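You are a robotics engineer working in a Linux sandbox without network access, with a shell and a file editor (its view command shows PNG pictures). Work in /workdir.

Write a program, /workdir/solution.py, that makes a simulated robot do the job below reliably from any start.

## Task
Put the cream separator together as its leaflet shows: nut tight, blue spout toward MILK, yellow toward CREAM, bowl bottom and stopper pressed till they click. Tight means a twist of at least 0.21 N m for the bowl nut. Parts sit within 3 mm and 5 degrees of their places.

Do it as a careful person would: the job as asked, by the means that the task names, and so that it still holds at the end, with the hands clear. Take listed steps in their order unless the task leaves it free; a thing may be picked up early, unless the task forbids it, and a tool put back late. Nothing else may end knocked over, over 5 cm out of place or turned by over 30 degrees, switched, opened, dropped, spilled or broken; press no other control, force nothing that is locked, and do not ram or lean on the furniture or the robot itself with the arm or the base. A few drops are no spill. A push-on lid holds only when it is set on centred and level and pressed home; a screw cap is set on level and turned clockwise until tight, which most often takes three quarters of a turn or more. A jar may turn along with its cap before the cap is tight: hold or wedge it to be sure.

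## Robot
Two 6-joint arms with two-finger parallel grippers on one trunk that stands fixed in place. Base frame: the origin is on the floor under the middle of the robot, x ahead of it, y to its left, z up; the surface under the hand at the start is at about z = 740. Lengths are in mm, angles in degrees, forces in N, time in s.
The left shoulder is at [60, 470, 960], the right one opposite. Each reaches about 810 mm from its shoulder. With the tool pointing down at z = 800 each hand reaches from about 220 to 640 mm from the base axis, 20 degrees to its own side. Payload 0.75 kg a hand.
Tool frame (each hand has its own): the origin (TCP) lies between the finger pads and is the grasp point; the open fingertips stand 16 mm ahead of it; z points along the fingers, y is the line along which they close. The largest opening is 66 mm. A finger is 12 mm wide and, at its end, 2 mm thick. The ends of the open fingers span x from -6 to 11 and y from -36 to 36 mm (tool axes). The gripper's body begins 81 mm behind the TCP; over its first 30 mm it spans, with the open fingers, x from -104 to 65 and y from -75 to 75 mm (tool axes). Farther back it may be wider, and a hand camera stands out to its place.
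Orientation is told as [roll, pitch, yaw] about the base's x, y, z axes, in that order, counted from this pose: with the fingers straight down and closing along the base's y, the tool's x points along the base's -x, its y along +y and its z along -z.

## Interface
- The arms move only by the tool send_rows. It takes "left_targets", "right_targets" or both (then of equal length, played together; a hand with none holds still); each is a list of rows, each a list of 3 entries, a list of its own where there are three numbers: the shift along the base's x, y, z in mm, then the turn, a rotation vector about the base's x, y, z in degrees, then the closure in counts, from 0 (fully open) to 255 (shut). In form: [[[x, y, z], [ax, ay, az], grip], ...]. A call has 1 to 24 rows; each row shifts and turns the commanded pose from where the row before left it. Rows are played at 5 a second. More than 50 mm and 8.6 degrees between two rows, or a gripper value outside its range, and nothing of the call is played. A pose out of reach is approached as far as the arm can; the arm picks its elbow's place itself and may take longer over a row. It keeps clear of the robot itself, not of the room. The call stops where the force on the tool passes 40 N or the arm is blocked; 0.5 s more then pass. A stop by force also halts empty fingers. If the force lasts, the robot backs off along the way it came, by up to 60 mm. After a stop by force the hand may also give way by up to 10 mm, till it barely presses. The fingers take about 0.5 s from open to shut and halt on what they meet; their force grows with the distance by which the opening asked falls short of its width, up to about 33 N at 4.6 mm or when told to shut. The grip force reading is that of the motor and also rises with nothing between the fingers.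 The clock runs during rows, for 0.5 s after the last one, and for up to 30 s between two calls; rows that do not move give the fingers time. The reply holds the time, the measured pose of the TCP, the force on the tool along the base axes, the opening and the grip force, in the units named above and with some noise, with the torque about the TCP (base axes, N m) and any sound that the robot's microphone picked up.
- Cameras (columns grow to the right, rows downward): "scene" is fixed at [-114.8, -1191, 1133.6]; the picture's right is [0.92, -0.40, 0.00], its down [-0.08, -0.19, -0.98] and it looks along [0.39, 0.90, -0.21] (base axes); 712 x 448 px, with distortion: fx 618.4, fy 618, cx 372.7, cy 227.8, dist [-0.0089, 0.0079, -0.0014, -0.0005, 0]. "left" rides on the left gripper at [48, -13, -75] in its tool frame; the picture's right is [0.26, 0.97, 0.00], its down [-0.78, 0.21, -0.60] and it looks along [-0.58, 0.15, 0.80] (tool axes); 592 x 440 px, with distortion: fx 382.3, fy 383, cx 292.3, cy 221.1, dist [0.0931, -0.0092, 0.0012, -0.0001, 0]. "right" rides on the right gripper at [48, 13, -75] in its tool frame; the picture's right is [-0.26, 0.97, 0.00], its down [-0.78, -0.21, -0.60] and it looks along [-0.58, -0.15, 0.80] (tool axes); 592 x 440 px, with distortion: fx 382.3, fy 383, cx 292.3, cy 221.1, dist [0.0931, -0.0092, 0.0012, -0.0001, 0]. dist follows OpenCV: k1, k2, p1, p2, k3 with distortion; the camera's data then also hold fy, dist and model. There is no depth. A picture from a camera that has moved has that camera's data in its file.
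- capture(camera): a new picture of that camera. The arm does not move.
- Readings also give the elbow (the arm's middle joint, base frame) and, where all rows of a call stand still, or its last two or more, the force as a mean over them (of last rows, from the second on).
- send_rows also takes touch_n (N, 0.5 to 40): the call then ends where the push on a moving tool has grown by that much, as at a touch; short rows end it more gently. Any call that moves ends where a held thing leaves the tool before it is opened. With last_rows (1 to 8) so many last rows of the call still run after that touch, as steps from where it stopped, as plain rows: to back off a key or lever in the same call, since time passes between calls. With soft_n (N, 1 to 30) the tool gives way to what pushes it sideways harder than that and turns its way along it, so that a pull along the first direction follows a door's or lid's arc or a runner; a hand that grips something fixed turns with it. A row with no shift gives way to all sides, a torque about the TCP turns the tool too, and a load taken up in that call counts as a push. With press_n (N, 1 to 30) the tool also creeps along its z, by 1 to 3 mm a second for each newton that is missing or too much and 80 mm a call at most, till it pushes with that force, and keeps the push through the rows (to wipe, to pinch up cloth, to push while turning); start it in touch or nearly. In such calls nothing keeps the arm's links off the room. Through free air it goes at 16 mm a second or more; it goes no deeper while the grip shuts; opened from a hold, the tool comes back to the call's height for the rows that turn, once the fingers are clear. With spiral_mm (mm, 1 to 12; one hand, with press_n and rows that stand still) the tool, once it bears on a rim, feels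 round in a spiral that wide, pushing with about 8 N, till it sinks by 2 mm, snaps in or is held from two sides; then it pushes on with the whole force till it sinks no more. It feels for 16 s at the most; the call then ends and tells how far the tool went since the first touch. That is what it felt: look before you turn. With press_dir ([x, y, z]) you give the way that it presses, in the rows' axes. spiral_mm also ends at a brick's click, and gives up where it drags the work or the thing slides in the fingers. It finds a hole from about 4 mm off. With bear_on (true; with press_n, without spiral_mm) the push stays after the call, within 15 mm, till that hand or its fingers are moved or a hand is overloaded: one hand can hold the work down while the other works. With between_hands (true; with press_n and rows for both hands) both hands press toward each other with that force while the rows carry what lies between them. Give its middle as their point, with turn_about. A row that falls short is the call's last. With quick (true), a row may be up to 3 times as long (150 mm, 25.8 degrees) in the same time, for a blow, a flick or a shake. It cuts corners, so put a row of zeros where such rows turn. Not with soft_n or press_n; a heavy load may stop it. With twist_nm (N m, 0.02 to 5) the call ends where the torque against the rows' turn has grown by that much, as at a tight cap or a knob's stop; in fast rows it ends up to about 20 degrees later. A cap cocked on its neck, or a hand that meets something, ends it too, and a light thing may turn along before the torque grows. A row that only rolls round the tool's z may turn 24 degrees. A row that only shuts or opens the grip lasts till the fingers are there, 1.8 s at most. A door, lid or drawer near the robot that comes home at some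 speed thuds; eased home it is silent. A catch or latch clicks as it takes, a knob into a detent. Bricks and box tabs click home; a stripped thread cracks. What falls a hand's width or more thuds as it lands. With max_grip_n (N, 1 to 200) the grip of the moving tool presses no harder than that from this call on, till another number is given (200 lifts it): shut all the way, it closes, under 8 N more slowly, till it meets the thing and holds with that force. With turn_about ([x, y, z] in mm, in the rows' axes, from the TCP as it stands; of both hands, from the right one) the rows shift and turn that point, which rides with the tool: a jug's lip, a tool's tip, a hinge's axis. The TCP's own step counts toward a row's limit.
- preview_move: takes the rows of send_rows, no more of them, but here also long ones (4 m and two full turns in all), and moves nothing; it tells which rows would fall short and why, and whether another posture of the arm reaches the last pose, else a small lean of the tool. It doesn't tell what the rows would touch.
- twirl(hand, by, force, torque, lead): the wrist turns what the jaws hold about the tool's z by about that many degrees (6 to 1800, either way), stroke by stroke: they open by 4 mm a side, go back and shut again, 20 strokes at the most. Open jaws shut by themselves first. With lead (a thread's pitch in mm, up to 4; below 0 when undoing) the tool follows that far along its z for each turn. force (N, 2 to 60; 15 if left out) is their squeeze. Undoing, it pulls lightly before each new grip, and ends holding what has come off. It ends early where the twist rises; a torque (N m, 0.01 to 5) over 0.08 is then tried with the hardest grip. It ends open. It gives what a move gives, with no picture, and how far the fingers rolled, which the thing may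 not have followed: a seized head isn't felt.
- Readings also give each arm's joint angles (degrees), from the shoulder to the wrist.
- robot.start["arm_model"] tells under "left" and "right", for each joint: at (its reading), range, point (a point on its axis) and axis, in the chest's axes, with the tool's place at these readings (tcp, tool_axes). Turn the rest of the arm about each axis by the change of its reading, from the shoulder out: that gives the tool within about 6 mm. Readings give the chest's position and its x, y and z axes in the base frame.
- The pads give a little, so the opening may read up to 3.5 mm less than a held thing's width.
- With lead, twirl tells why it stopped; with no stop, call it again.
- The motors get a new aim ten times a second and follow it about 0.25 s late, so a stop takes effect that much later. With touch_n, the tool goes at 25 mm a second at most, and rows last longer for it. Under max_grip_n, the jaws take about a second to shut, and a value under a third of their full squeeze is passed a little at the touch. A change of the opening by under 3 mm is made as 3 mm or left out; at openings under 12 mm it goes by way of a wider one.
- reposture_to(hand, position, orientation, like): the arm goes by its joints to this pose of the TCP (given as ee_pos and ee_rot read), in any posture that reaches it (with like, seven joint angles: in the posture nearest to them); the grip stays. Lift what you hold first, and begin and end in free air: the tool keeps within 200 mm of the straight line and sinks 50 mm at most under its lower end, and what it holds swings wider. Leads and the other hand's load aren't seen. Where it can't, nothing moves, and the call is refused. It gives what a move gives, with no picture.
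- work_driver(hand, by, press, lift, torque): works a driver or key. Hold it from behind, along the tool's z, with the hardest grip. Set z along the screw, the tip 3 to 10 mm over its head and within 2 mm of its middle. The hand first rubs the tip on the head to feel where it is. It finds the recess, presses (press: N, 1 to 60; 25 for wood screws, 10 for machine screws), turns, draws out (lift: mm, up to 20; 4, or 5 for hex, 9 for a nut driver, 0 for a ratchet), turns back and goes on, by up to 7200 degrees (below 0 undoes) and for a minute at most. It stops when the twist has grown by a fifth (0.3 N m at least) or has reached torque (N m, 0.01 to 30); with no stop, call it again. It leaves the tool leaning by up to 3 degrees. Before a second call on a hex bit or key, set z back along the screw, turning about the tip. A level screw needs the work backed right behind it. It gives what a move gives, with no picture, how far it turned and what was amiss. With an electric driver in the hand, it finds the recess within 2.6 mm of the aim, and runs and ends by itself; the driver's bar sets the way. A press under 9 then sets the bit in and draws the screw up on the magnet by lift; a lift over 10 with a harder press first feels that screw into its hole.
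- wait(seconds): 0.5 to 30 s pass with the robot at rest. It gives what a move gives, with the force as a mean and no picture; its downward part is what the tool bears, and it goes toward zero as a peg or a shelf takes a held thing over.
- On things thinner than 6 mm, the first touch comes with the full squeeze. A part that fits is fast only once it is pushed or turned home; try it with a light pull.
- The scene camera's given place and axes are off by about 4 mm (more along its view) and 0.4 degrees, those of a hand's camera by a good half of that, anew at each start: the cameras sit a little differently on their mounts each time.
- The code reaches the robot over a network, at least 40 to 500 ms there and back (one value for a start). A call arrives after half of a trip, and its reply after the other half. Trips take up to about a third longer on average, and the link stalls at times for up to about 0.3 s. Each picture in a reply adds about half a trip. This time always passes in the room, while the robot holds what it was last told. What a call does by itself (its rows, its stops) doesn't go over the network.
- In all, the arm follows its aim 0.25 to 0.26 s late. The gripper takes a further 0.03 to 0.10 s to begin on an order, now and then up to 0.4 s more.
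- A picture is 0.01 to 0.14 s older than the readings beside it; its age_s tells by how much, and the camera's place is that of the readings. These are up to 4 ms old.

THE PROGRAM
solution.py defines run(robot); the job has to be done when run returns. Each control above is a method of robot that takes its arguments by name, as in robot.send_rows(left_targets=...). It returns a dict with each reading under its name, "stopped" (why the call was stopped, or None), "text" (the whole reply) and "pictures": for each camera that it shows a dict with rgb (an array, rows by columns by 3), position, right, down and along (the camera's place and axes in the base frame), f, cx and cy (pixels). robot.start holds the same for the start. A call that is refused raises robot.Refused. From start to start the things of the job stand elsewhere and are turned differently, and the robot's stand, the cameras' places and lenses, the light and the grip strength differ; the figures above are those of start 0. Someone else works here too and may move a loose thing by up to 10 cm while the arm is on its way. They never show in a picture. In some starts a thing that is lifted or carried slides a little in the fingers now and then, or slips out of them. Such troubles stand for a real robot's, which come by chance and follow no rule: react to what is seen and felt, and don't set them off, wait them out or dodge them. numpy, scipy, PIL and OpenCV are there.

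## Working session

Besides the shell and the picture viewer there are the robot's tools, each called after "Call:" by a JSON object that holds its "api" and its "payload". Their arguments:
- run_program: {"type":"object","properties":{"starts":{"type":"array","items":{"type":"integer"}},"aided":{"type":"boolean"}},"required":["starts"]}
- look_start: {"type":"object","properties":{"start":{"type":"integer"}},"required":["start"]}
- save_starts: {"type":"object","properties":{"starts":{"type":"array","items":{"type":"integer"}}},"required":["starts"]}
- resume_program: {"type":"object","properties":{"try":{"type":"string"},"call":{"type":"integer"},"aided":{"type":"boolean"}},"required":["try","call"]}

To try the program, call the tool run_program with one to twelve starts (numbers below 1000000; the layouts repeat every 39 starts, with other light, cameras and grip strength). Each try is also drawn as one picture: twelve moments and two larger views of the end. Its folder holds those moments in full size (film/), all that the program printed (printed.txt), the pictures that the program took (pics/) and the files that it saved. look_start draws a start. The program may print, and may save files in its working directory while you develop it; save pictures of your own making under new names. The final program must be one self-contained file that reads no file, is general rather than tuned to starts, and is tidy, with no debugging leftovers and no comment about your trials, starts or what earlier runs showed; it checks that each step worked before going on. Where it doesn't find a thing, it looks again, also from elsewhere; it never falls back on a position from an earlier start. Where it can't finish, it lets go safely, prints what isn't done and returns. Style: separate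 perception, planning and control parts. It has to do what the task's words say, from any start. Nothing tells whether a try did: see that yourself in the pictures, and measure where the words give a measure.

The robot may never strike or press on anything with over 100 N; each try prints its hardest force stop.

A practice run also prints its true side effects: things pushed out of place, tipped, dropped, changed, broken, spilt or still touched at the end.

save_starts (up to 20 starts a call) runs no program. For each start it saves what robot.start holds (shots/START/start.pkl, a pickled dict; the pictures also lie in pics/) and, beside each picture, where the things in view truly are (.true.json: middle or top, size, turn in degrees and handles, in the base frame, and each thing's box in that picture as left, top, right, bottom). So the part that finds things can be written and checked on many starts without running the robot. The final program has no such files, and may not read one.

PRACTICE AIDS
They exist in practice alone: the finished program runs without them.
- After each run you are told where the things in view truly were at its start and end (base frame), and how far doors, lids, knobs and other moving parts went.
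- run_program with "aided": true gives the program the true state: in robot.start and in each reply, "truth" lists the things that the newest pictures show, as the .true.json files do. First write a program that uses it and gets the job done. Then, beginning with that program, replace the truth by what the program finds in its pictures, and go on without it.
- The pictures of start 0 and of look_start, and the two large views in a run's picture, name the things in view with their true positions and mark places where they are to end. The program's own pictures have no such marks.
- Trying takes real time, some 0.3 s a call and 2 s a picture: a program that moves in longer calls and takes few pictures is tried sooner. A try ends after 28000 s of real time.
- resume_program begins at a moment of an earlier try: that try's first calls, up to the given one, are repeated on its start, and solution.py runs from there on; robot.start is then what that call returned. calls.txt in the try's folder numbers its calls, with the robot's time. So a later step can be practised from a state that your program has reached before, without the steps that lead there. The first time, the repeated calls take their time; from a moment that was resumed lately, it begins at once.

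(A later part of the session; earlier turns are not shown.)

```bash
cd /workdir; cat src/25_scene.py
```

```text
# ======================================================================================
# Perception: finding the parts, and the arms' errors with them
# ======================================================================================

@dataclass(frozen=True)
class Kind:
    """How a thing is known: by its clearest circles, and by the colour along one more; each is (radius, height).

    Support is the share of its contour that has to show for it to be found, again the share for finding it again.
    """
    count: int
    circles: tuple
    paint: tuple
    colour: object = lambda r, g, b: True
    support: float = 0.55
    again: float = 0.44


KINDS = {
    "base": Kind(1, ((48, 66), (50.1, 57.9), (55.9, 57.9), (11.9, 68.9)), (53, 58), lambda r, g, b: b < r),
    "bottom": Kind(1, ((35.8, 19), (37.7, 16), (43, 8), (43, 0)), (25, 19), lambda r, g, b: g > 0.7 * r),
    "ring": Kind(1, ((38.3, 9.3), (43.4, 9.3)), (41, 4.9), lambda r, g, b: g < 0.6 * r),
    "disc": Kind(4, ((32.9, 0), (13.5, 22), (10.4, 22)), (26, 6.3)),
    "hood": Kind(1, ((41.9, 33.9), (18, 65), (10.6, 65)), (31, 43.5), lambda r, g, b: g > 0.65 * r),
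    "nut": Kind(1, ((15.8, 14), (6.1, 14)), (11, 14), lambda r, g, b: b < 0.66 * r, support=0.5, again=0.39),
    "blue": Kind(1, ((45.8, 65), (49.1, 65), (54.9, 58)), (52.5, 58), lambda r, g, b: b > 0.95 * r),
    "yellow": Kind(1, ((45.8, 53), (49.1, 53), (54.9, 46)), (52.5, 46), lambda r, g, b: b < 0.8 * g and g > 0.65 * r),
    "chamber": Kind(1, ((55, 12.9), (27.1, 39), (25.4, 39)), (42, 13), lambda r, g, b: b > 0.45 * r),
    "float": Kind(1, ((22, 9.7), (22, 0), (5.9, 24)), (15, 9.8), lambda r, g, b: g < 0.62 * r),
    "can": Kind(1, ((64.9, 78), (62.4, 78)), (25, 16)),
    "holder": Kind(1, ((24, 22), (6.6, 22)), (15, 22), lambda r, g, b: g > 0.58 * r),
    "stopper": Kind(1, (), (9.3, 78), lambda r, g, b: r < 130, support=0.46, again=0.3),
}

ALL_ROUND = np.arange(0, 360, 0.25) * DEG
DISC_PITCH = 8.0
KNOB = 78.0
STOPPER_RESTS = ((9.5, 91.3), (17.0, 84.5))
LYING_STOPPER = Shape(edges=[[(x0 - KNOB, side * r0, 0), (x1 - KNOB, side * r1, 0)] for side in (-1, 1)
                             for r0, x0, r1, x1 in ((9.2, 87, 9.2, 68), (4, 66, 4, 21), (6, 14, 6, 4), (0, 88, 8, 88))])


def axis_difference(a, b):
    """The twist that nudges b's origin and axis onto a's."""
    return np.concatenate([a[..., :3, 3] - b[..., :3, 3], np.cross(b[..., :3, 2], a[..., :3, 2])], axis=-1)


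class Thing:
    """A thing at one place, with what is known of that place beforehand and the sightings of it there."""

    def __init__(self, kind, at, doubt):
        self.kind, self.shape = kind, SHAPES[kind]
        self.pose, self.anchor, self.doubt = at, at, doubt
        self.sightings = []
        self.votes = np.zeros(len(ALL_ROUND))
        self.placed = False

    @classmethod
    def on_table(cls, kind, at):
        if kind == "stopper":
            level = aimed(at, unit(at[:3, 2] * [1, 1, 0]))
            return cls(kind, pose(np.r_[at[:2, 3], TABLE + 10], level), spread(50, 3, 5, 20))
        if lean(at) > 60 * DEG:
            return cls(kind, at, spread(50, 3, 5))
        upright = pose(np.r_[at[:2, 3], TABLE + (4.5 if kind == "ring" else 0)], aimed(at, UP))
        return cls(kind, upright, spread(50, 5, 1) if kind == "ring" else spread(50, 0.1, 0.05))

    @property
    def place(self):
        return self.pose[:3, 3]

    @property
    def lowest(self):
        return apply(self.pose, self.shape.points)[:, 2].min()

    @property
    def evidence(self):
        return np.inf if self.placed else sum((seen.support - 0.4) * seen.share for seen in self.sightings)

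    @property
    def paleness(self):
        """Blue over red: low for brass, high for steel."""
        ratios = [seen.colour[2] / seen.colour[0] for seen in self.sightings if seen.colour is not None]
        return np.median(ratios or [1.0])

    @property
    def turn_unknown(self):
        return bool(self.shape.boxes) and self.votes.max() < 0.3

    def shown_in(self, picture):
        return any(seen.q is picture.q for seen in self.sightings)

    def orient(self, picture, others):
        """Turns the thing about its axis to where its boxes fit the pictures so far best."""
        unturned = aimed(pose(self.place, self.anchor), self.pose[:3, 2])
        self.votes += np.maximum(picture.turn_scores(self.shape, unturned, ALL_ROUND, others), 0) ** 2
        self.pose = unturned @ turn(2, ALL_ROUND[self.votes.argmax()])


def stopper_guesses(picture, plan):
    """Poses of a lying stopper whose knob would be one of the dark, colourless spots."""
    dull = plan.at_height(sample(picture.dullness, plan.pixels), 12)
    spot, around = (cv2.GaussianBlur(dull, (0, 0), size / plan.cell) for size in (4, 14))
    points, directions = LYING_STOPPER.contour(np.zeros(3), 4)
    tries = twist_grid(steps(6, 1.5), steps(6, 1.5), about_z=np.arange(0, 360, 2.5) * DEG)
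    for place in plan.peaks(spot - around, 0.15, 4):
        poses = nudged(pose(np.r_[place, TABLE + 12]), tries)
        scores = picture.agreement(points, directions, poses)
        scores += 0.6 * sample(spot, (poses[:, :2, 3] - plan.corner) / plan.cell)
        for height, tilt in STOPPER_RESTS if scores.max() > 0.45 else ():
            knob = poses[scores.argmax()]
            knob = nudged(knob, np.r_[(knob[:3, 3] - plan.eye) * (12 - height) / plan.height, 0, 0, 0])
            yield from knob @ turn(2, steps(6, 3) * DEG) @ turn(1, tilt * DEG) @ shift(z=-KNOB)


def detect(picture, kinds, rough, known=()):
    """The things of these kinds that stand on the table in the picture, as (kind, sighting).

    With rough, the camera's pose is still some millimetres and degrees off.
    """
    plan, found = Plan(picture), []
    for kind in kinds:
        looks, shape = KINDS[kind], SHAPES[kind]
        if kind == "stopper":
            guesses, doubt, tries = stopper_guesses(picture, plan), spread(5, 8, 3, 5) if rough else spread(5, 1.5, 1.5, 5), None
        else:
            score = np.mean([plan.circle(*circle) for circle in looks.circles], axis=0)
            guesses = [Thing.on_table(kind, pose(np.r_[place, 0])).pose
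                       for place in plan.peaks(score, 0.17, looks.count + 2)]
            doubt = spread(5, 8, 3) if rough else spread(5, 5 if kind == "ring" else 1.5, 0.7)
        for guess in guesses:
            if kind != "stopper":
                ray = (guess[:3, 3] - plan.eye) / -plan.height
                tries = twist_grid(*[steps(1.5, 1.5)] * 2, steps(12 if rough else 4.5 * (kind == "ring"), 1.5))
                tries[:, :2] += tries[:, 2:3] * ray[:2]
            seen = picture.fit(shape, guess, doubt, tries, known, boxes=False)
            if seen is not None and seen.support > looks.support:
                seen.colour = picture.colour(apply(seen.pose, circle_points(*looks.paint)))
                if seen.colour is not None and looks.colour(*seen.colour):
                    found.append((kind, seen))
    accepted, standing = [], list(known)
    for kind, seen in sorted(found, key=lambda f: -f[1].support - 0.002 * SHAPES[f[0]].radius):
        points, _, share = picture.contour(SHAPES[kind], seen.pose, 6, standing, boxes=False)
        points = apply(seen.pose, points)
        if share > 0.4 and all(np.percentile(other.shape.distance(apply(inverse(other.pose), points)), 10) > 0
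                               for other in standing):
            accepted.append((kind, seen))
            standing.append(Thing(kind, seen.pose, None))
    return accepted


def rim_guesses(picture, shape):
    """Poses of a round part in which one of its wide rims would be one of the picture's ellipses."""
    for cone in picture.cones:
        (low, middle, high), axes = np.linalg.eigh(cone)
        ahead = np.sqrt((middle - low) / (high - low)) * axes[:, 0] * np.sign(axes[2, 0])
        for aside, way in itertools.product(np.sqrt((high - middle) / (high - low)) * np.outer((1, -1), axes[:, 2]), (1, -1)):
            centre = (low * aside + high * ahead) / np.sqrt(-low * high)
            facing = aimed(np.eye(4), way * (aside + ahead))
            yield from (picture.eye @ pose(r * centre, facing) @ shift(z=-z) for r, z in shape.rims if r > shape.girth / 2)


def knob_guesses(pictures):
    """Poses of the stopper, pointing any way, whose knob would be a dark spot in all of the pictures."""
    spots = [cv2.GaussianBlur(p.dullness, (0, 0), 8) - cv2.GaussianBlur(p.dullness, (0, 0), 26) for p in pictures]
    points, directions = LYING_STOPPER.contour(np.zeros(3), 4)
    axes = unit(np.random.default_rng(0).normal(size=(9000, 3)))
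    pixels = peaks(spots[-1], 0.08, 8)
    for ray in pictures[-1].camera.rays(pixels) if len(pixels) and len(pictures) > 1 else ():
        places = apply(pictures[-1].eye, np.outer(np.arange(80, 420), ray))
        knob = places[sum(sample(spot, p.pixels(places)) for spot, p in zip(spots, pictures)).argmax()]
        scores, frames = 0, np.tile(pose(knob), (len(axes), 1, 1))
        for picture in pictures:
            sideways = unit(np.cross(picture.eye[:3, 3] - knob, axes))
            frames[:, :3, :3] = np.dstack([axes, sideways, np.cross(axes, sideways)])
            scores = scores + picture.agreement(points, directions, frames)
        yield from (aimed(pose(knob), axis) @ shift(z=-KNOB) for axis in axes[np.argsort(-scores)[:4]])


def is_borne(shape, at, others, slack):
    """Whether a part at this pose would touch the table or another thing, without cutting into one."""
    points = apply(at, shape.points)
    gap = min([points[:, 2].min() - TABLE] + [other.shape.distance(apply(inverse(other.pose), points)).min()
                                              for other in others if np.linalg.norm(other.place - at[:3, 3]) < 220])
    return abs(gap - 2) < slack


def find_astray(pictures, kind, others):
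    """A part that leans or lies anyhow, as the last picture and maybe others show it: its sightings, the last first."""
    shape, looks = SHAPES[kind], KINDS[kind]
    wiggles = twist_grid(*[(-1, 0, 1)] * 3, *[steps(2, 2) * DEG] * 2)

    def promise(guess):
        contours = ((picture, *picture.contour(shape, guess, 9, (), boxes=False)) for picture in pictures)
        return sum(picture.agreement(points, directions, guess[None])[0] * min(share / 0.6, 1)
                   for picture, points, directions, share in contours)

    def sight(picture, guess):
        for reach in (1.5, 0.75):
            seen = picture.fit(shape, guess, spread(4, 4, 4), reach * wiggles, others, boxes=False)
            if seen is None:
                return None
            guess = seen.pose
        paint = circle_points(*looks.paint) if kind == "stopper" else shape.skin
        seen.colour = picture.colour(apply(guess, paint), [*others, Thing(kind, guess, None)])
        plain = seen.support > looks.support and seen.share > 0.3 and is_borne(shape, guess, others, 10)
        known = any(other.kind == kind and np.linalg.norm(other.place - guess[:3, 3]) < 5.5 for other in others)
        return seen if plain and not known and seen.colour is not None and looks.colour(*seen.colour) else None

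    guesses = knob_guesses(pictures) if kind == "stopper" else (g for p in pictures for g in rim_guesses(p, shape))
    guesses = [g for g in guesses if (g[2, 2] > -0.5 or shape.boxes) and is_borne(shape, g, others, 15)]
    options = [[]]
    for first in filter(None, (sight(pictures[-1], guess) for guess in sorted(guesses, key=promise)[-10:])):
        options.append([first] + [seen for picture in pictures[:-1] if (seen := sight(picture, first.pose))
                                  and np.linalg.norm(axis_difference(seen.pose, first.pose) * [1, 1, 1, 40, 40, 40]) < 9])
    return max(options, key=lambda sightings: sum(seen.support - 0.4 for seen in sightings))


def ink_blueness(base, middle, pictures):
    """Above 0 for a blue word about this heading on the base's wall, below for a brown one, 0 if none is seen."""
    angles, heights = np.meshgrid(middle + steps(16, 0.25) * DEG, np.arange(19, 25.5, 0.25))
    word = base.place + np.dstack([50.1 * np.cos(angles), 50.1 * np.sin(angles), heights])
    outwards = np.array([np.cos(middle), np.sin(middle), 0])
    for picture in sorted(pictures, key=lambda p: -unit(p.eye[:3, 3] - word[0, 64]) @ outwards):
        if (unit(picture.eye[:3, 3] - word[0, 64]) @ outwards > 0.25
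                and picture.shows(word[::5, ::8].reshape(-1, 3), [base]).mean() > 0.9):
            tones = np.log(sample(picture.rgb, picture.pixels(word)) + 5)
            red, _, blue = cv2.split(tones - cv2.blur(tones, (31, 1)))
            if np.median(tones[..., 1] - tones[..., 0]) > -0.45 and red.std() > 0.05:
                return 1 - (red * blue).sum() / (red * red).sum()
    return 0.0


def milk_heading(base, pictures):
    """The way that the label's blue word, MILK, points: square to the line of the tabs. None if it isn't seen."""
    line = heading(base.pose[:3, 0])
    for front in (line, line + np.pi):
        inks = [ink_blueness(base, front + side * 26 * DEG, pictures) for side in (1, -1)]
        note("inks", front=front / DEG, inks=inks)
        if abs(inks[0] - inks[1]) > 0.35:
            return front + np.sign(inks[0] - inks[1]) * np.pi / 2
    return None


def find_held(picture, held):
    """Sights a part in the hand near its last pose there, or where it may have slid or swung to between the pads."""
    hand = picture.camera.model.hand_pose(picture.q)
    pads = hand @ shift(z=-6)
    slides = nudged(np.eye(4), np.vstack([twist_grid(steps(8, 1), 0, np.arange(-4, 11), 0, steps(24, 1.5) * DEG),
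                                          twist_grid(0, 0, np.arange(-2, 7), steps(14, 1) * DEG, steps(9, 1.5) * DEG)]))
    poses = pads @ slides @ inverse(pads) @ held.pose
    points, directions, _ = picture.contour(held.shape, held.pose, 12, (), boxes=False)
    guesses = held.pose, poses[picture.agreement(points, directions, poses).argmax()]
    found = [picture.fit(held.shape, guess, spread(3, 3, 4, 0.01), twist_grid(*[steps(reach, 0.75)] * 3), boxes=False)
             for guess, reach in zip(guesses, (3, 1.5))]
    scores = [0 if seen is None else seen.support - doubt for seen, doubt in zip(found, (0, 0.03))]
    seen = found[np.argmax(scores)]
    note("held", scores=np.array(scores), moved=seen and axis_difference(seen.pose, held.pose), draw=(picture, [(held.shape, seen.pose)] if seen else []))
    if max(scores) < 0.82 * KINDS[held.kind].again:
        return None
    if held.shape.boxes and (turned := picture.turned_to_fit(held.shape, seen.pose, 20 * DEG)) is not None:
        note("held nozzle", off=difference(turned, held.pose))
        seen.relative = inverse(picture.eye) @ turned
    return seen


def find_near(picture, thing, others, reach, rise):
    """A part as the picture shows it at its seat, or up to reach beside and rise above that; or None."""
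    beside = [steps(reach, 0.75)] * 2
    if thing.kind == "stopper":
        fits = [(spread(2, 3, 2), twist_grid(*beside, (0, 3), *[steps(4, 0.8) * DEG] * 2), 0)]
    else:
        fits = [(spread(2, 0.3, 0.2), twist_grid(*beside), 0),
                (spread(2, 3, 2), twist_grid(*beside, np.arange(-1.5, rise, 0.75)), 0.03)]
    if thing.kind == "ring":
        fits.append((spread(2, 2, 3), twist_grid(*[steps(6, 1)] * 2, (3, 5, 7), *[steps(9, 3) * DEG] * 2), 0.03))
    if thing.kind == "disc":
        fits.append((spread(2, 0.3, 0.2), twist_grid(*beside, -DISC_PITCH), 0))
    sightings = [picture.fit(thing.shape, thing.pose, doubt, tries, others, boxes=False) for doubt, tries, _ in fits]
    if sightings[0] is None:
        return None
    scores = [seen.support * min(seen.share / sightings[0].share, 1) - handicap if seen else 0
              for seen, (_, _, handicap) in zip(sightings, fits)]
    note("near", s=[seen and (round(seen.support, 2), round(seen.share, 2), (seen.pose - thing.pose)[:3, 3].round(1)) for seen in sightings])
    best = sightings[np.argmax(scores)]
    in_view = 0.45 if thing.kind in ("ring", "disc") else 0.22
    if max(scores) < 0.4 or best.share < in_view or best.pose[2, 3] < thing.place[2] - 3.5:
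        return None
    colour = picture.colour(apply(best.pose, circle_points(*KINDS[thing.kind].paint)), others)
    if colour is not None and not KINDS[thing.kind].colour(*colour):
        return None
    at = picture.turned_to_fit(thing.shape, best.pose) if thing.shape.boxes else best.pose
    return None if at is None else Thing(thing.kind, at, None)


def find_in_stack(pictures, thing, others):
    """The pose of a part with play as pictures of the whole stack show it, or None."""
    fits = [picture.fit(thing.shape, thing.pose, spread(2, 0.3, 0.2), twist_grid(*[steps(4.5, 0.75)] * 2), others,
                        boxes=False) for picture in pictures]
    note("stack", kind=thing.kind, s=[seen and (round(seen.support, 2), round(seen.share, 2), (seen.pose - thing.pose)[:3, 3].round(1)) for seen in fits])
    places = [seen.pose[:2, 3] for seen in fits if seen is not None and seen.support > 0.42]
    if not places:
        return None
    at = pose(np.r_[np.mean(places, axis=0), thing.place[2]], thing.pose)
    facing = max(pictures, key=lambda picture: picture.eye[:3, 3] @ at[:3, 0])
    return facing.turned_to_fit(thing.shape, at) if thing.shape.boxes else at


def find_leaflet(base, pictures):
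    """The leaflet that stands behind the base, by its foot and its slanting sides."""
    at = pose(base.place + [200, 0, 0])
    for edges, tries in (([[(0, -170, 1), (0, 170, 1)]], twist_grid(steps(70, 2), about_z=steps(12, 0.5) * DEG)),
                         ([[(0, y, 1), (80, y, 158)] for y in (-210, 210)], twist_grid(y=steps(90, 2)))):
        poses = nudged(at, tries)
        contour = Shape(edges=edges).contour(np.zeros(3), 8)
        at = poses[sum(np.maximum(picture.agreement(*contour, poses), 0) ** 2 for picture in pictures).argmax()]
    return Thing("leaflet", at, None)


class Scene:
    """What stands where. Every sighting also serves to work out the arms' errors.

    Former things no longer stand where they were sighted. Odds tell, over the table, where to look for a missing one.
    """

    FLOOR = np.diag(spread(0.2, 0.3, 0.25, 0.25) ** 2)
    GRID = twist_grid(np.arange(230, 760, 25), np.arange(-720, 460, 25), TABLE + 5)[:, :3]

    def __init__(self, cameras):
        self.cameras = cameras
        self.things = []
        self.former = []
        self.fixtures = []
        self.in_hand = None
        self.odds = np.ones(len(self.GRID))

    def all_of(self, kind):
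        return [thing for thing in self.things if thing.kind == kind]

    def loose(self, kind):
        return [thing for thing in self.all_of(kind) if not thing.placed]

    def remove(self, thing):
        if thing in self.things:
            self.things.remove(thing)
            self.former.append(thing)

    def add_loose(self, thing):
        thing.anchor, thing.doubt = thing.pose, spread(3, 3, 5)
        self.things.append(thing)

    def suspect(self, place):
        """Something has gone astray near this place."""
        distance = np.linalg.norm((self.GRID - place)[:, :2], axis=1)
        self.odds += 4 * np.exp(-(distance / 110) ** 2) + 0.5 * np.exp(-distance / 200)

    def likeliest_spot(self):
        """Among or near the known things, but not under one of them."""
        outline = self.outline()
        odds = self.odds * [np.exp(min(cv2.pointPolygonTest(outline, p[:2], True) + 30, 0) / 25) for p in self.GRID]
        for thing in self.things + self.fixtures:
            local = apply(inverse(thing.pose), self.GRID)
            covered = np.linalg.norm(local[:, :2], axis=1) < thing.shape.girth + 10
            odds[(covered & (thing.kind != "stopper")) | (thing.shape.distance(local) < 10)] = 0
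        distance = np.linalg.norm(self.GRID[:, None] - self.GRID, axis=2)
        return self.GRID[(np.exp(-(distance / 45) ** 2) @ odds).argmax()]

    def outline(self):
        """The hull of all places where things have stood."""
        return cv2.convexHull(np.array([thing.place[:2] for thing in self.things + self.former], np.float32))

    def rule_out(self, spot):
        self.odds *= 1 - 0.7 * np.exp(-(np.linalg.norm(self.GRID - spot, axis=1) / 60) ** 2)

    def _expected(self, kind):
        return KINDS[kind].count - (kind == self.in_hand)

    def missing(self):
        return [kind for kind in KINDS if len(self.all_of(kind)) < self._expected(kind)]

    def lost(self, kinds):
        """Those of the kinds that are missing and have been seen before."""
        return [kind for kind in self.missing() if kind in kinds and any(thing.kind == kind for thing in self.former)]

    def summit(self):
        tops = [apply(thing.pose, thing.shape.height * UP) for thing in self.things if thing.placed]
        return max(tops, key=lambda top: top[2])

    def trace(self, kind, pictures):
        """Adds a part that leans or lies anyhow, if two pictures agree on it. Returns its seeming middle, or None."""
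        sightings = find_astray(pictures, kind, self.things)
        note("astray", s=[(round(seen.support, 2), seen.pose[:3, 3].round(), seen.pose[:3, 2].round(2)) for seen in sightings], draw=sightings and (pictures[-1], [(SHAPES[kind], sightings[0].pose)]))
        if len(sightings) > 1:
            self.add_loose(Thing(kind, sightings[0].pose, None))
            self.things[-1].sightings = sightings[::-1]
            self.adjust()
        return apply(sightings[0].pose, SHAPES[kind].height / 2 * UP) if sightings else None

    def _keep_best(self):
        self.things = [thing for kind in KINDS
                       for thing in sorted(self.all_of(kind), key=lambda t: -t.evidence)[:self._expected(kind)]]

    def _take_in(self, picture, kinds, rough=False):
        """Adds the things of these kinds that the picture shows."""
        known = [thing for thing in self.things if thing.placed or thing.kind not in kinds]
        for kind, seen in detect(picture, kinds, rough, known):
            reach = 10 if not rough else 45 if KINDS[kind].count > 1 else 90
            near = [thing for thing in self.loose(kind) if np.linalg.norm((thing.place - seen.pose[:3, 3])[:2]) < reach]
            if not near:
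                near.append(Thing.on_table(kind, seen.pose))
                self.things += near
            if not near[0].shown_in(picture):
                near[0].sightings.append(seen)

    def _sight(self, picture, thing, held):
        """Fits a thing near where it is thought to be; None where it is out of view."""
        middle = apply(inverse(picture.eye) @ thing.pose, np.array([0, 0, thing.shape.height / 2]))
        if not (40 < middle[2] < 450 and np.hypot(*middle[:2]) < middle[2] + thing.shape.radius):
            return None
        others = [other for other in [*self.things, *held] if other is not thing
                  and np.linalg.norm(other.place - thing.place) < 350]
        seen = picture.fit(thing.shape, thing.pose, spread(3, 2, 1, 3), twist_grid(*[steps(3, 0.75)] * 2), others,
                           boxes=False)
        if seen is not None:
            seen.colour = picture.colour(apply(seen.pose, circle_points(*KINDS[thing.kind].paint)), others)
        return seen

    def _note_view(self, picture):
        """Takes from a picture which way nozzles and tabs point, and which parts of the table have been seen."""
        for thing in self.things:
            if thing.shape.boxes and thing.shown_in(picture):
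                thing.orient(picture, [other for other in self.things if other is not thing
                                       and np.linalg.norm(other.place - thing.place) < 200])
        near = np.linalg.norm(self.GRID - picture.eye[:3, 3], axis=1) < 480
        seen = picture.shows(self.GRID[near], self.things)
        around = np.mean([picture.shows(self.GRID[near] + off) for off in circle_points(40, 10, 8)], axis=0)
        self.odds[near] *= 1 - 0.85 * seen * around ** 4

    def survey(self, pictures):
        """Finds all things anew: first roughly, then with the arms' errors known from that."""
        for rough in (True, True, False):
            self.things, self.former = [], []
            for picture in pictures:
                self._take_in(picture, KINDS, rough)
            self._keep_best()
            self.adjust(12)
        for picture in pictures:
            self._note_view(picture)

    def update(self, picture, held=()):
        """Sights the known things, drops those that should show in the picture but don't, and adds missing ones."""
        for thing in [thing for thing in self.things if thing.sightings or not thing.placed]:
            seen, needed = self._sight(picture, thing, held), KINDS[thing.kind].again
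            if seen is not None and seen.share > 0.15 and seen.support > needed:
                thing.sightings.append(seen)
            elif seen is not None and seen.share > 0.6 and seen.support < 0.75 * needed and not thing.placed:
                note("gone", kind=thing.kind, s=seen.support, share=seen.share, draw=(picture, [(thing.shape, thing.pose)]))
                self.remove(thing)
                self.suspect(thing.place)
        if self.missing():
            self._take_in(picture, self.missing())
            self._keep_best()
        self.adjust()
        self._note_view(picture)

    def renew(self, thing):
        """The thing, moved to its last sighting if the earlier ones don't agree with that."""
        seen = thing.sightings[-1]
        if np.linalg.norm(axis_difference(seen.pose, thing.pose) * [1, 1, 0, 40, 40, 0]) < 2:
            return thing
        moved = Thing(thing.kind, aimed(pose(seen.pose[:3, 3], thing.pose), seen.pose[:3, 2]), thing.doubt)
        moved.anchor, moved.sightings, moved.votes = thing.anchor, [thing.sightings.pop()], thing.votes
        self.remove(thing)
        self.things.append(moved)
        self.adjust()
        return moved

    def adjust(self, rounds=4):
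        """Fits the arms' errors and the things' poses to all sightings."""
        things = [thing for thing in self.things + self.former if thing.sightings]
        size = len(ArmModel.SPREAD)
        first = size * len(self.cameras)
        prior = 1 / np.concatenate([ArmModel.SPREAD] * len(self.cameras) + [t.doubt for t in things]) ** 2
        for done in range(rounds):
            normal = np.diag(prior)
            pull = -prior * np.concatenate([camera.model.errors for camera in self.cameras]
                                           + [axis_difference(t.pose, t.anchor) for t in things])
            for n, camera in enumerate(self.cameras):
                pairs = [(k, seen) for k, thing in enumerate(things) for seen in thing.sightings
                         if seen.camera is camera]
                if not pairs:
                    continue
                q = np.array([seen.q for _, seen in pairs])
                poses = camera.model.hand_pose(q) @ np.array([seen.in_hand for _, seen in pairs])
                twists = camera.model.error_twists(q)
                twists[..., :3] += np.cross(twists[..., 3:], poses[:, None, :3, 3])
                for (k, seen), at, twist in zip(pairs, poses, twists):
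                    miss = axis_difference(at, things[k].pose)
                    weight = seen.weight @ np.linalg.inv(3 * np.eye(6) + self.FLOOR @ seen.weight)
                    weight = weight / (1 + miss @ weight @ miss / (12 * 3.0 ** max(rounds - 5 - done, 0)))
                    rows = np.c_[twist.T, -np.eye(6)]
                    columns = np.r_[n * size:(n + 1) * size, first + 6 * k:first + 6 * k + 6]
                    normal[np.ix_(columns, columns)] += rows.T @ weight @ rows
                    pull[columns] -= rows.T @ weight @ miss
            step = np.linalg.solve(normal, pull)
            for camera, change in zip(self.cameras, step[:first].reshape(-1, size)):
                camera.model.errors += change
            for thing, change in zip(things, step[first:].reshape(-1, 6)):
                axis = thing.pose[:3, 2]
                thing.pose = nudged(thing.pose, np.r_[change[:3], change[3:] - (change[3:] @ axis) * axis])
```

```bash
cd /workdir; cat src/30_planning.py src/35_job.py
```

```text
# ======================================================================================
# Planning: grips, views and routes
# ======================================================================================

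@dataclass(frozen=True)
class Grip:
    """How a part is taken: by its wall at a radius, or (radius 0) across its axis.

    The fingertips go down to the height tip and the fingers' middle crosses the part at the height middle.
    The hand comes in with the opening wide, finds the part to measure width, and lets go with narrow.
    It may lean by the tilts, and stand askew to a lying part by up to skew, in degrees.
    Where tip is above middle, the hand comes from the part's foot.
    """
    radius: float
    tip: float
    middle: float
    width: float
    wide: float
    narrow: float
    tilts: tuple = (0, 5, -5, 10, -10, 15, -15, 20, -20, 25, 30, 35, 40, 45, 50, 55)
    skew: float = 0


GRIPS = {
    "bottom": Grip(0, 42, 54, 19.8, 44, 36),
    "ring": Grip(40.85, 1.2, 3.5, 5.1, 22, 13),
    "disc": Grip(0, 15.8, 19, 27, 48, 38),
    "hood": Grip(0, 55.5, 60.5, 36, 56, 48),
    "nut": Grip(0, 3.5, 8.5, 31.6, 52, 44),
    "blue": Grip(47.7, 59.4, 62.7, 3.8, 22, 10),
    "yellow": Grip(47.7, 47, 50.5, 3.8, 22, 12),
    "chamber": Grip(0, 21, 30, 55.2, 66, 66),
    "float": Grip(0, 12, 18, 11.8, 32, 20),
    "can": Grip(0, 18.5, 24, 22, 35, 30, (0, 5, -5, 10, -10, 15)),
    "stopper": Grip(0, 4.5, KNOB, 18.4, 34, 30, (40, 45, 50, 55, 60, 65, 70, 80, 90, 100, 110, 120)),
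}
BY_THE_FOOT = Grip(53.2, 12, 4, 3.4, 20, 14, (0, 15, -15, 30, -30, 45))
SPARE_GRIPS = {
    "bottom": [Grip(0, 42, 54, 19.8, 44, 36, (65, 75, 85))],
    "blue": [Grip(47.7, 60.5, 63, 3.8, 11, 10), BY_THE_FOOT],
    "yellow": [BY_THE_FOOT],
    "can": [Grip(63.65, 60, 70, 2.5, 24, 14)],
    "stopper": [Grip(0, 4.5, 54, 8, 24, 20, (90, 105, 115, 125)),
                Grip(0, 4.5, 34, 8, 24, 20, (55, 65, 75, 90)),
                Grip(0, 4.5, 44, 8, 33, 20, (60, 75, 90, 105, 115, 125), 45),
                Grip(0, 4.5, 83, 18.4, 29, 30, (55, 65, 75, 90, 105, 115, 125), 30)],
}

TURNS = np.arange(0, 360, 10) * DEG
FROM_NOZZLE = np.array([0, 15, -15, 30, -30, 45, -45, 90, -90, 135, -135, 180]) * DEG
APPROACH = 60.0


@dataclass(eq=False)
class Hold:
    """The hand's pose on a part."""
    cost: float
    hand: np.ndarray
    grip: Grip


@cache
def holds(kind):
    ways = [(grip, tilt * DEG) for grip in [GRIPS[kind], *SPARE_GRIPS.get(kind, ())] for tilt in grip.tilts]
    if kind == "stopper":
        return [Hold(abs(tilt - 50 * DEG) / (30 * DEG) if grip is GRIPS[kind] else 2 + abs(tilt - 90 * DEG) / (30 * DEG),
                     shift(z=grip.middle) @ pointing_down(0, tilt) @ turn(2, roll) @ shift(z=grip.tip), grip)
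                for grip, tilt in ways for roll in (0, np.pi)]
    found = []
    for grip, tilt in ways:
        depth = min((abs(grip.middle - grip.tip) - 3.0 * abs(np.sin(tilt))) / np.cos(tilt), 14)
        facing = turn(0, np.pi * (grip.tip > grip.middle)) @ pointing_down(0, tilt)
        for side in (1, -1) if grip.radius else (0,):
            hand = shift(0, side * grip.radius, grip.middle) @ facing @ shift(z=depth)
            cost = abs(tilt) / (25 * DEG) + (tilt / (20 * DEG)) ** 2 + 6 * (grip is not GRIPS[kind])
            for angle in FROM_NOZZLE if SHAPES[kind].boxes else [0]:
                found.append(Hold(cost + min(abs(angle) / (35 * DEG), 1) ** 2,
                                  turn(2, angle - side * np.pi / 2) @ hand, grip))
    return found


def hold_turns(kind, at):
    """The turns about a part's axis that leave a hold the same hold, and bring the hand from above."""
    if SHAPES[kind].boxes:
        return np.eye(4)[None]
    return turn(2, np.arange(0, 360, 5) * DEG if at[2, 2] > 0.5 else heading(at[2, :2]) + np.pi + steps(30, 5) * DEG)


@cache
def hand_points(opening):
    """Points over the fingers, the camera and the gripper's body, and the room that each needs about it."""
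    levels = np.array([0, 0.04, 0.08, 0.13, 0.2, 0.3, 0.4, 0.55, 0.7, 0.85, 1, 1.25])[:, None, None]
    fingers = np.concatenate([tip + (root - tip) * levels for tip, root in finger_corners(opening)])
    fingers = np.concatenate([fingers, (fingers + np.roll(fingers, 1, axis=1)) / 2]).reshape(-1, 3)
    rail = twist_grid([-27, -5, 17], np.linspace(-69, 69, 8), [-94, -116])[:, :3]
    housing = twist_grid(np.linspace(-101, -45, 4), [-17, 0, 17], [-114, -132, -148])[:, :3]
    camera = twist_grid([35, 50], [-14, 0, 14], -99)[:, :3]
    wrist = twist_grid(z=[-145, -168, -192, -216])[:, :3]
    groups = fingers, rail, housing, camera, wrist
    return np.vstack(groups), np.repeat([0.0, 8, 8, 14, 44], [len(group) for group in groups])


@cache
def part_points(kind):
    return np.vstack([SHAPES[kind].points] + [box.points for box in SHAPES[kind].boxes])


def resting(kind, at):
    """The pose in which a part rests on the table when it is set down from this one."""
    if kind != "stopper":
        return pose(np.r_[at[:2, 3], TABLE], aimed(at, UP))
    if at[2, 3] < TABLE + 20 and abs(at[2, 2]) < 0.2:
        return at
    return pose(np.r_[at[:2, 3], TABLE + 10.5], aimed(at, unit(at[:3, 2] * [1, 1, 0] + [1e-6, 0, 0])))


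ON_ITS_SIDE = shift(z=TABLE + 54.9) @ turn(1, np.pi / 2) @ turn(2, np.array([66, -66]) * DEG)


def lifted(hand, at, height):
    """The hand's pose once it has lifted a part from a pose: straight up, or a lying one partly towards the wrist."""
    way = UP - hand[..., :3, 2] * (at[2, 2] < 0.5)
    moved = hand.copy()
    moved[..., :3, 3] += height * way / way[..., 2:]
    return moved


def strain(model, q):
    """The cost of postures: high near a joint's end and with the forearm rolled, infinite out of reach."""
    room = model.room(q) / DEG
    cost = np.maximum(1 - room / 22, 0) ** 2 * 3 + np.nan_to_num(q[..., 3] / (75 * DEG)) ** 2
    return np.where(room > 4, cost + np.nan_to_num(q[..., 5] / (200 * DEG)) ** 2, np.inf)


def cheapest(costs, extra):
    """The index and total of the least cost, where extra(index) is worked out only while it can matter."""
    best, least = None, np.inf
    for index in np.argsort(costs):
        if costs[index] >= least:
            break
        total = costs[index] + extra(index)
        if total < least:
            best, least = index, total
    return best, least


def squeeze(gap, least, ample):
    """The cost of passing something by this gap."""
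    return np.inf if gap < least else 3 * max(1 - (gap - least) / (ample - least), 0) ** 2


def closely(gap):
    """What a gap counts as where the fingers are meant to come close."""
    return np.minimum(5.5 + 4 * gap, gap + 8)


@dataclass(eq=False)
class Goal:
    """Where a part is to go, from how far above it comes down, and by how much it is turned clockwise there."""
    pose: np.ndarray
    above: float
    sweep: float = 0.0


@dataclass
class Carry:
    """One arm's way to take a part to a goal: the hand's poses on the part as it lies and as it ends."""
    cost: float
    side: str
    grip: Grip
    pick: np.ndarray
    place: np.ndarray


class Planner:
    """Plans among a set of things. A load is a held part's kind and its pose in the hand frame."""

    def __init__(self, cameras, things):
        self.cameras = cameras
        self.things = list(things)
        self.ends = {}

    def changed(self, without=(), added=()):
        return Planner(self.cameras, [thing for thing in self.things if thing not in without] + list(added))

    def gaps(self, side, q, opening, load=None, close=()):
        """For each posture, the least distance of arm and load from anything. The close things may come nearer."""
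        model = self.cameras[side].model
        points, needs = hand_points(round(opening))
        if load is not None:
            carried = apply(load[1], part_points(load[0]))
            points, needs = np.vstack([points, carried]), np.r_[needs, np.zeros(len(carried))]
        forearm = apply(model.frames(q)[3], twist_grid(z=-np.arange(40, 280, 40))[:, :3])
        points = np.concatenate([apply(model.hand_pose(q), points), forearm], axis=1)
        needs = np.r_[needs, np.full(forearm.shape[1], 40.0)]
        x, y, z = np.moveaxis(points, -1, 0)
        gaps = np.minimum(closely(z - TABLE) if close else z - TABLE, np.maximum(x - 175, z - 836))
        gaps = np.minimum(gaps, np.maximum(np.hypot(x - model.shoulder[0], np.abs(y) - abs(model.shoulder[1])) - 95,
                                           z - 1010))
        for thing in self.things:
            middle = apply(thing.pose, np.array([0, 0, thing.shape.height / 2]))
            reach = np.hypot(thing.shape.radius, thing.shape.height / 2) + 40 + needs
            near = ((points - middle) ** 2).sum(axis=-1) < reach ** 2
            if near.any():
                distance = thing.shape.distance(apply(inverse(thing.pose), points[near]))
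                gaps[near] = np.minimum(gaps[near], closely(distance) if thing in close else distance)
        return (gaps - needs).min(axis=1)

    def _best_turn(self, side, part, hands, costs, moves, opening, close):
        """The cheapest of these poses of the hand on a part, where the hand also makes the moves from it."""
        model = self.cameras[side].model
        q = model.joints(np.stack([move(part @ hands) for move in moves], axis=1))
        smooth = np.abs(np.diff(q, axis=1)).max(axis=(1, 2)) < 60 * DEG
        costs = np.where(smooth, costs + strain(model, q).max(axis=1), np.inf)
        index, cost = cheapest(costs, lambda k: squeeze(self.gaps(side, q[k], opening, close=close).min(), 4, 9))
        return (None if index is None else hands[index]), cost

    def _skewed(self, stopper, grip):
        """Turns of a hold on a lying stopper, and their costs: the closing fingers swing it square to them."""
        middle = shift(*apply(stopper.pose, grip.middle * UP))

        def room(poses):
            points = apply(poses, part_points("stopper"))
            return np.array([other.shape.distance(apply(inverse(other.pose), points)).min()
                             for other in self.things if other is not stopper])

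        turns, costs, needed = [], [], np.minimum(room(stopper.pose) - 1.5, 3)
        for skew in steps(grip.skew, 15) * DEG:
            swung = about(middle, skew * np.array([0.5, 1])) @ stopper.pose
            if (room(swung) > needed).all():
                turns.append(inverse(stopper.pose) @ swung[1] @ hold_turns("stopper", stopper.pose))
                costs.append(np.full(len(turns[-1]), abs(skew) / (30 * DEG)))
        return np.concatenate(turns), np.concatenate(costs)

    def rise(self, thing):
        """How far a thing has to be lifted: off the table, or clear of the stack."""
        if thing.placed or thing.lowest < TABLE + 35:
            return 25.0
        top = max(other.place[2] + other.shape.height for other in self.things if other.placed)
        return max(top + 14 - thing.lowest, 25)

    def pick(self, side, thing, hold):
        turns, costs = hold_turns(thing.kind, thing.pose), 0
        if hold.grip.skew:
            turns, costs = self._skewed(thing, hold.grip)
        moves = [lambda hand: lifted(hand, thing.pose, self.rise(thing) - 5)]
        moves += [lambda hand, back=back: hand @ shift(z=-back) for back in (0, 15, 35, APPROACH)]
        close = [thing] + [other for other in self.things if other.kind == "rest" and thing.kind == "ring"
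                           or other.placed and thing.place[2] > TABLE + 40]
        return self._best_turn(side, thing.pose, turns @ hold.hand, costs, moves, hold.grip.wide, close)

    def place(self, side, kind, goal, hold):
        moves = [lambda hand, up=up: shift(z=up * goal.above) @ hand for up in (1, 0.6, 0.3, 0)]
        turned = about(goal.pose, -goal.sweep / 2)
        moves += [lambda hand: turned @ hand @ shift(z=-20), lambda hand: turned @ turned @ hand @ shift(z=-45)]
        moves += [lambda hand: turned @ turned @ hand] if goal.sweep else []
        close = [thing for thing in self.things if thing.placed] + [Thing(kind, goal.pose, None)]
        return self._best_turn(side, goal.pose, hold_turns(kind, goal.pose) @ hold.hand, 0, moves, hold.grip.narrow, close)

    def carry(self, thing, goal, sides=HANDS):
        """The best way for one arm to take the thing to the goal, or None."""
        options = list(itertools.product(sides, holds(thing.kind)))
        rest = self.changed(without=[thing])
        if thing not in self.things:
            self.things.append(thing)
        plan = {thing: lambda side, hold: self.pick(side, thing, hold),
                goal: lambda side, hold: rest.place(side, thing.kind, goal, hold)}
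        carries = {}

        def extra(index):
            side, hold = options[index]
            for end in sorted(plan, key=lambda end: (end, side, hold) not in self.ends):
                if (end, side, hold) not in self.ends:
                    self.ends[end, side, hold] = plan[end](side, hold)
                if self.ends[end, side, hold][0] is None:
                    return np.inf
            (pick, pick_cost), (place, place_cost) = (self.ends[end, side, hold] for end in plan)
            carries[index] = Carry(hold.cost + pick_cost + place_cost, side, hold.grip, pick, place)
            return pick_cost + place_cost

        return carries.get(cheapest([hold.cost for _, hold in options], extra)[0])

    def pick_cost(self, thing):
        """The cost of the best way to take the thing at all."""
        options = list(itertools.product(HANDS, holds(thing.kind)))
        return cheapest([hold.cost for _, hold in options], lambda k: self.pick(options[k][0], thing, options[k][1])[1])[1]

    def free_spots(self, thing, area, on_side=False):
        """Poses in which the thing could be set down within the area's outline, well clear of all else."""
        x, y = (np.arange(low, high, 30.0) for low, high in zip(area.min(axis=(0, 1)), area.max(axis=(0, 1))))
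        places = [np.r_[p, TABLE] for p in itertools.product(x, y) if cv2.pointPolygonTest(area, p, False) > 0]
        rests = ON_ITS_SIDE if on_side else [resting(thing.kind, thing.pose)]
        centred = [shift(*-apply(rest, thing.shape.height / 2 * UP)[:2], -TABLE) @ rest for rest in rests]
        turns = TURNS[::3] if thing.shape.boxes or thing.kind == "stopper" else np.zeros(1)
        turned = (turn(2, turns)[:, None] @ centred).reshape(-1, 4, 4)
        spots = (np.array([pose(place) for place in places])[:, None] @ turned).reshape(-1, 4, 4)
        points, room = apply(spots, part_points(thing.kind)), np.full(len(spots), np.inf)
        for other in self.things:
            if other is not thing:
                room = np.minimum(room, other.shape.distance(apply(inverse(other.pose), points)).min(axis=1))
                room[np.linalg.norm((spots[:, :3, 3] - other.place)[:, :2], axis=1) < other.shape.girth] = 0
        return spots[room > 22], room[room > 22]

    def _ease(self, side, kind, poses):
        """A quick guess, with nothing in the way, at the cost of taking hold of a part at each of these poses."""
        model = self.cameras[side].model
        hands = np.array([hold.hand for hold in holds(kind)])
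        costs = np.array([hold.cost for hold in holds(kind)])
        if kind == "stopper":
            poses = poses @ turn(2, np.arctan2(poses[:, 2, 1], poses[:, 2, 0]) + np.pi)
        elif SHAPES[kind].boxes:
            hands, costs = hands[costs < 6], costs[costs < 6]
        else:
            hands, costs = (turn(2, TURNS[::3])[:, None] @ hands).reshape(-1, 4, 4), np.tile(costs, len(TURNS[::3]))
        return (strain(model, model.joints(poses[:, None] @ hands @ shift(z=-APPROACH))) + costs).min(axis=1)

    def _ease_with(self, kind, poses, other_end):
        """The same for either arm, with the best of the holds for which the plan at the carry's other end works."""
        ease = np.full(len(poses), np.inf)
        for side in HANDS:
            model, costs = self.cameras[side].model, [hold.cost + other_end(side, hold)[1] for hold in holds(kind)]
            for index in np.argsort(costs)[:min(np.isfinite(costs).sum(), 120):2]:
                hands = poses @ holds(kind)[index].hand
                clear = apply(hands, hand_points(20)[0][::5])[..., 2].min(axis=1) > TABLE + 25
                strains = strain(model, model.joints(np.stack([hands, hands @ shift(z=-APPROACH)]))).max(axis=0)
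                ease = np.minimum(ease, np.where(clear, costs[index] + strains, np.inf))
        return ease

    def relay(self, thing, goal, area, later, on_side=False):
        """The best spot to set a thing down, from where it can go to the goal by the later planner.

        With on_side, a fallen spout is laid so that its lip can be reached.
        Returns the cost of both ways, the spot and the carry to it; or None.
        """
        spots, room = self.changed(added=later.things).free_spots(thing, area, on_side)
        if on_side:
            guess = (self._ease_with(thing.kind, spots, lambda side, hold: self.pick(side, thing, hold))
                     + self._ease_with(thing.kind, spots, lambda side, hold: later.place(side, thing.kind, goal, hold)))
        else:
            ease = {side: self._ease(side, thing.kind, spots) for side in HANDS}
            first = [ease[side] + self._ease(side, thing.kind, thing.pose[None]) for side in HANDS]
            second = [ease[side] + (self._ease(side, thing.kind, goal.pose[None]) if thing.kind != "stopper" else 0)
                      for side in HANDS]
            guess = np.minimum(*first) + np.minimum(*second)
        guess += 2 * np.maximum(1 - room / 90, 0) + np.linalg.norm(spots[:, :3, 3] - thing.place, axis=1) / 600
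        later, found = later.changed(without=[thing]), []
        for attempt in range(14):
            index = guess.argmin()
            if not np.isfinite(guess[index]) or (found and attempt > 3):
                break
            spot, moved = Goal(spots[index], 35), Thing(thing.kind, spots[index], None)
            guess += 2.5 * np.exp(-(np.linalg.norm((spots - spot.pose)[:, :3] * [40, 40, 40, 1], axis=(1, 2)) / 70) ** 2)
            onward = later.carry(moved, goal)
            later.things.remove(moved)
            there = onward and self.carry(thing, spot)
            if there:
                found.append((there.cost + onward.cost, spot, there))
        return min(found, key=lambda option: option[0], default=None)

    def refuge(self, side, held, in_hand, grip, area):
        """A spot where a held thing can be set down as it is held, and the hand's pose on it there."""
        hand = inverse(in_hand)
        hold = Hold(0, turn(2, -heading(hand[:3, 2]) * (held.kind == "stopper")) @ hand, grip)
        spots, room = self.free_spots(held, area, grip is BY_THE_FOOT)
        costs = np.linalg.norm(spots[:, :3, 3] - held.place, axis=1) / 100 - np.minimum(room, 60) / 20
        spots, places = np.concatenate([spots, shift(z=7) @ spots]), {}

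        def extra(index):
            places[index], cost = self.place(side, held.kind, Goal(spots[index], 35), hold)
            return cost

        index, _ = cheapest(np.r_[costs, costs + 8], extra)
        if index is None:
            raise Trouble("there is no spot to set the part down")
        return Goal(spots[index], 35), places[index]

    def stroke(self, nut):
        """The side, the hand's pose on the nut and the clockwise sweep from it of the best stroke for screwing."""
        options = []
        for side, hold in itertools.product(HANDS, holds("nut")):
            model, hands = self.cameras[side].model, turn(2, -np.r_[TURNS, TURNS]) @ hold.hand
            q = model.joints(nut.pose @ hands)
            costs = np.maximum(strain(model, q), strain(model, model.joints(nut.pose @ hands @ shift(z=-45))))
            costs[1:] += np.where(np.abs(np.diff(q, axis=0)).max(axis=1) < 25 * DEG, 0, np.inf)
            options += [(hold.cost + costs[k:k + count + 1].max() + 20 / count, side, hands[k], TURNS[count],
                         q[k:k + count + 1:2]) for k in range(len(TURNS)) for count in (18, 14, 10, 6)]
        close = [thing for thing in self.things if thing.placed]
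        index, _ = cheapest([option[0] for option in options], lambda k: squeeze(
            self.gaps(options[k][1], options[k][4], GRIPS["nut"].narrow, close=close).min(), 4, 9))
        if index is None:
            raise Trouble("no arm can turn the nut")
        return options[index][1:4]

    def poke(self, top, close, yaws=TURNS, onward=np.eye(4)):
        """The side and the pose in which the shut fingers come down on a point, and can make the onward move from it."""
        options = []
        for side, tilt in itertools.product(HANDS, np.arange(-40, 75, 5) * DEG):
            model = self.cameras[side].model
            hands = pose(top) @ pointing_down(yaws, tilt) @ shift(x=-4 * np.sign(tilt))
            q = model.joints(np.stack([hands, shift(z=35) @ hands, onward @ hands], axis=1))
            costs = np.where(np.abs(q[:, 2] - q[:, 0]).max(axis=1) < 90 * DEG, strain(model, q).max(axis=1), np.inf)
            options += zip(costs + min(abs(tilt) / (15 * DEG), abs(tilt) / (45 * DEG) + 2) ** 2, [side] * len(q), hands, q)
        others = self.changed(without=close)

        def extra(index):
            _, side, _, q = options[index]
            return (squeeze(self.gaps(side, q[:2], 0, close=close).min(), 2, 7)
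                    + squeeze(others.gaps(side, q, 0).min(), 6, 14))

        index, _ = cheapest([option[0] for option in options], extra)
        if index is None:
            raise Trouble("no arm can bring its fingers there")
        return options[index][1:3]

    def swivel(self, spout, angle):
        """The side, and the hand's poses along an arc on which the shut fingers push a nozzle round by an angle."""
        way = np.sign(angle) * np.arange(0, 20, 0.1) * DEG
        beside = apply(spout.pose @ turn(2, -way[150]), np.array([90, 0, spout.shape.height - 28]))
        side, hand = self.poke(beside, [spout], onward=about(spout.pose, angle + way[80]))
        points = apply(inverse(spout.pose) @ about(spout.pose, way) @ hand, hand_points(0)[0])
        sweep = angle + way[(spout.shape.distance(points).min(axis=1) < 0).argmax()]
        return side, about(spout.pose, np.linspace(0, sweep, int(abs(sweep) / (2.5 * DEG)) + 2)) @ hand

    def route(self, side, start, end, opening, load=None):
        """Postures that lead from start to end clear of everything: the shortest way through a net of postures."""
        model, ends = self.cameras[side].model, np.array([start, end])
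        hands, tight = model.hand_pose(ends), self.gaps(side, ends, opening, load)

        def margins(q):
            away = np.linalg.norm(model.hand_pose(q)[:, None, :3, 3] - hands[:, :3, 3], axis=2)
            return self.gaps(side, q, opening, load) - np.minimum((tight + 0.25 * away - 2).min(axis=1), 24)

        scatter = np.random.default_rng(0)
        vias = np.vstack([
            [self._raised(model, hand, lift, tuck) for hand in hands for lift in (30, 70, 130) for tuck in (1, 0.8)],
            start + (end - start) * scatter.uniform(-0.1, 1.1, (250, 1))
            + scatter.normal([0, -10, -5, 0, 0, 0], [10, 20, 20, 5, 20, 5], (250, 6)) * DEG])
        vias = vias[model.room(vias) > 4 * DEG]
        nodes = np.vstack([ends, vias[margins(vias) > 0]])
        ways = (nodes[:, None] - nodes) * [3, 3, 2, 1, 1, 0.7]
        costs, checked = np.linalg.norm(ways, axis=2) + 0.2, set()
        while len(checked) < 1500:
            onward, path = dijkstra(costs, indices=1, return_predecessors=True)[1], [0]
            while path[-1] != 1 and onward[0] >= 0:
                path.append(onward[path[-1]])
            legs = [leg for leg in zip(path, path[1:]) if leg not in checked]
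            if not legs:
                break
            for a, b in legs:
                q = np.linspace(nodes[a], nodes[b], int(np.abs(ways[a, b]).max() / (4 * DEG)) + 2)
                costs[a, b] = costs[b, a] = costs[a, b] + 4 * squeeze(margins(q).min(), -10, 0)
                checked |= {(a, b), (b, a)}
        if legs or path[-1] != 1:
            raise Trouble(f"the {side} arm has no clear way")
        return nodes[path[1:]]

    @staticmethod
    def _raised(model, hand, lift, tuck):
        """The posture with the hand raised, and drawn in as far as asked or needed."""
        wrist = apply(hand, np.array([0, 0, -model.tool - FINGERTIPS[2, 3]])) - model.shoulder
        height = wrist[2] + lift
        out = np.hypot(*wrist[:2])
        farthest = np.sqrt(max(max(np.linalg.norm(wrist), 575) ** 2 - height ** 2, 0))
        scale = min(max(tuck, min(270 / out, 1)), farthest / out)
        return model.joints(shift(*(wrist[:2] * (scale - 1)), height - wrist[2]) @ hand)

    def view(self, postures, point, distance, shun=(), side_on=UP):
        """The side and posture for a good look at a point, from the arms' postures; not from near the shunned places."""
        options = []
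        for side, start in postures.items():
            camera = self.cameras[side]
            lens = camera.mount[:3, 3]
            ray = unit([-10, 0, 0] - lens)
            facing = inverse(aimed(np.eye(4), -ray))
            slants = np.array([np.eye(4)] + [turn(2, a) @ turn(1, s * DEG) for a in TURNS[::4] for s in (15, 30, 50)])
            frames = (pose(point) @ slants @ shift(z=distance))[:, None] @ turn(2, TURNS[::2])
            frames = frames.reshape(-1, 4, 4)
            q = camera.model.joints(frames @ facing @ pose(-lens))
            costs = strain(camera.model, q) + 12 * (1 - frames[:, :3, 2] @ side_on) + 0.3 * np.abs(q - start).sum(axis=1)
            for place in shun:
                costs += 3 * np.exp(-((frames[:, :3, 3] - place) ** 2).sum(axis=1) / 90 ** 2)
            options += [(cost, side, posture, frame[:3, 3]) for cost, posture, frame in zip(costs, q, frames)
                        if np.isfinite(cost)]
        patch = point + np.vstack([circle_points(25, 0, 8), np.zeros(3)])

        def extra(index):
            _, side, q, eye = options[index]
            hidden = np.zeros(len(patch), bool)
            for thing in self.things:
                local = inverse(thing.pose)
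                if 20 < np.linalg.norm((thing.place - point)[:2]) < 200:
                    hidden |= thing.shape.hides(apply(local, patch), apply(local, eye))
            return 5 * hidden.mean() + squeeze(self.gaps(side, q[None], 66)[0], 15, 30)

        index, _ = cheapest([option[0] for option in options], extra)
        return None if index is None else options[index][1:3]


# ======================================================================================
# Planning: the leaflet's steps
# ======================================================================================

@dataclass(frozen=True)
class Step:
    """A part, the kind that it fits onto, and the heights of its foot above the table.

    It begins to fit closely at entry and is home at seat. It falls the last drop, or is screwed down the last thread.
    With play, it can stand off the middle of its seat.
    """
    name: str
    kind: str
    onto: str
    seat: float
    entry: float
    drop: float = 0.0
    thread: float = 0.0
    clicks: bool = False
    play: bool = False


STEPS = (
    Step("bowl bottom", "bottom", "base", 69, 83, clicks=True),
    Step("rubber ring", "ring", "bottom", 77, 89, drop=10.5),
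    Step("first steel disc", "disc", "bottom", 90, 133),
    Step("second steel disc", "disc", "bottom", 98, 133),
    Step("third steel disc", "disc", "bottom", 106, 133),
    Step("brass disc", "disc", "bottom", 114, 133),
    Step("bowl hood", "hood", "bottom", 82, 90),
    Step("bowl nut", "nut", "bottom", 147, 161, thread=10.4),
    Step("blue spout", "blue", "base", 58, 67, drop=2, play=True),
    Step("yellow spout", "yellow", "blue", 116, 123, drop=2, play=True),
    Step("float chamber", "chamber", "yellow", 162, 169, drop=2, play=True),
    Step("float", "float", "chamber", 175, 201, drop=2, play=True),
    Step("milk can", "can", "chamber", 189, 201, drop=2, play=True),
    Step("stopper", "stopper", "can", 203, 216, drop=3, clicks=True),
)
STEP_OF = {step.kind: step for step in STEPS}


def seat_of(step, base, milk):
    """The pose of a step's part at home on the base, whose label points to MILK along the heading milk."""
    return pose(base.place + step.seat * UP, turn(2, milk + np.pi * (step.kind == "yellow")))


def goal_of(step, base, milk):
    """Where the hand has to bring a step's part."""
    top = max([base.shape.height] + [other.seat + SHAPES[other.kind].height for other in STEPS[:STEPS.index(step)]])
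    short = step.drop + step.thread
    return Goal(shift(z=short) @ seat_of(step, base, milk), top + 14 - step.seat - short, 60 * DEG * bool(step.thread))


def is_down(thing, seat):
    """Whether a part rests level at the height of its seat. The slim stopper's height shows only roughly."""
    off = thing.place - seat[:3, 3]
    return (np.hypot(*off[:2]) < 4.5 and abs(off[2]) < (7 if thing.kind == "stopper" else 2)
            and lean(thing.pose) < 3.5 * DEG)


def misfit(thing, seat):
    """How far a part stands off the middle, or its nozzle off its way, as a share of what is allowed."""
    off = difference(thing.pose, seat)
    return max(np.hypot(*off[:2]) / 3, abs(off[5]) / (5 * DEG) * bool(thing.shape.boxes))
```

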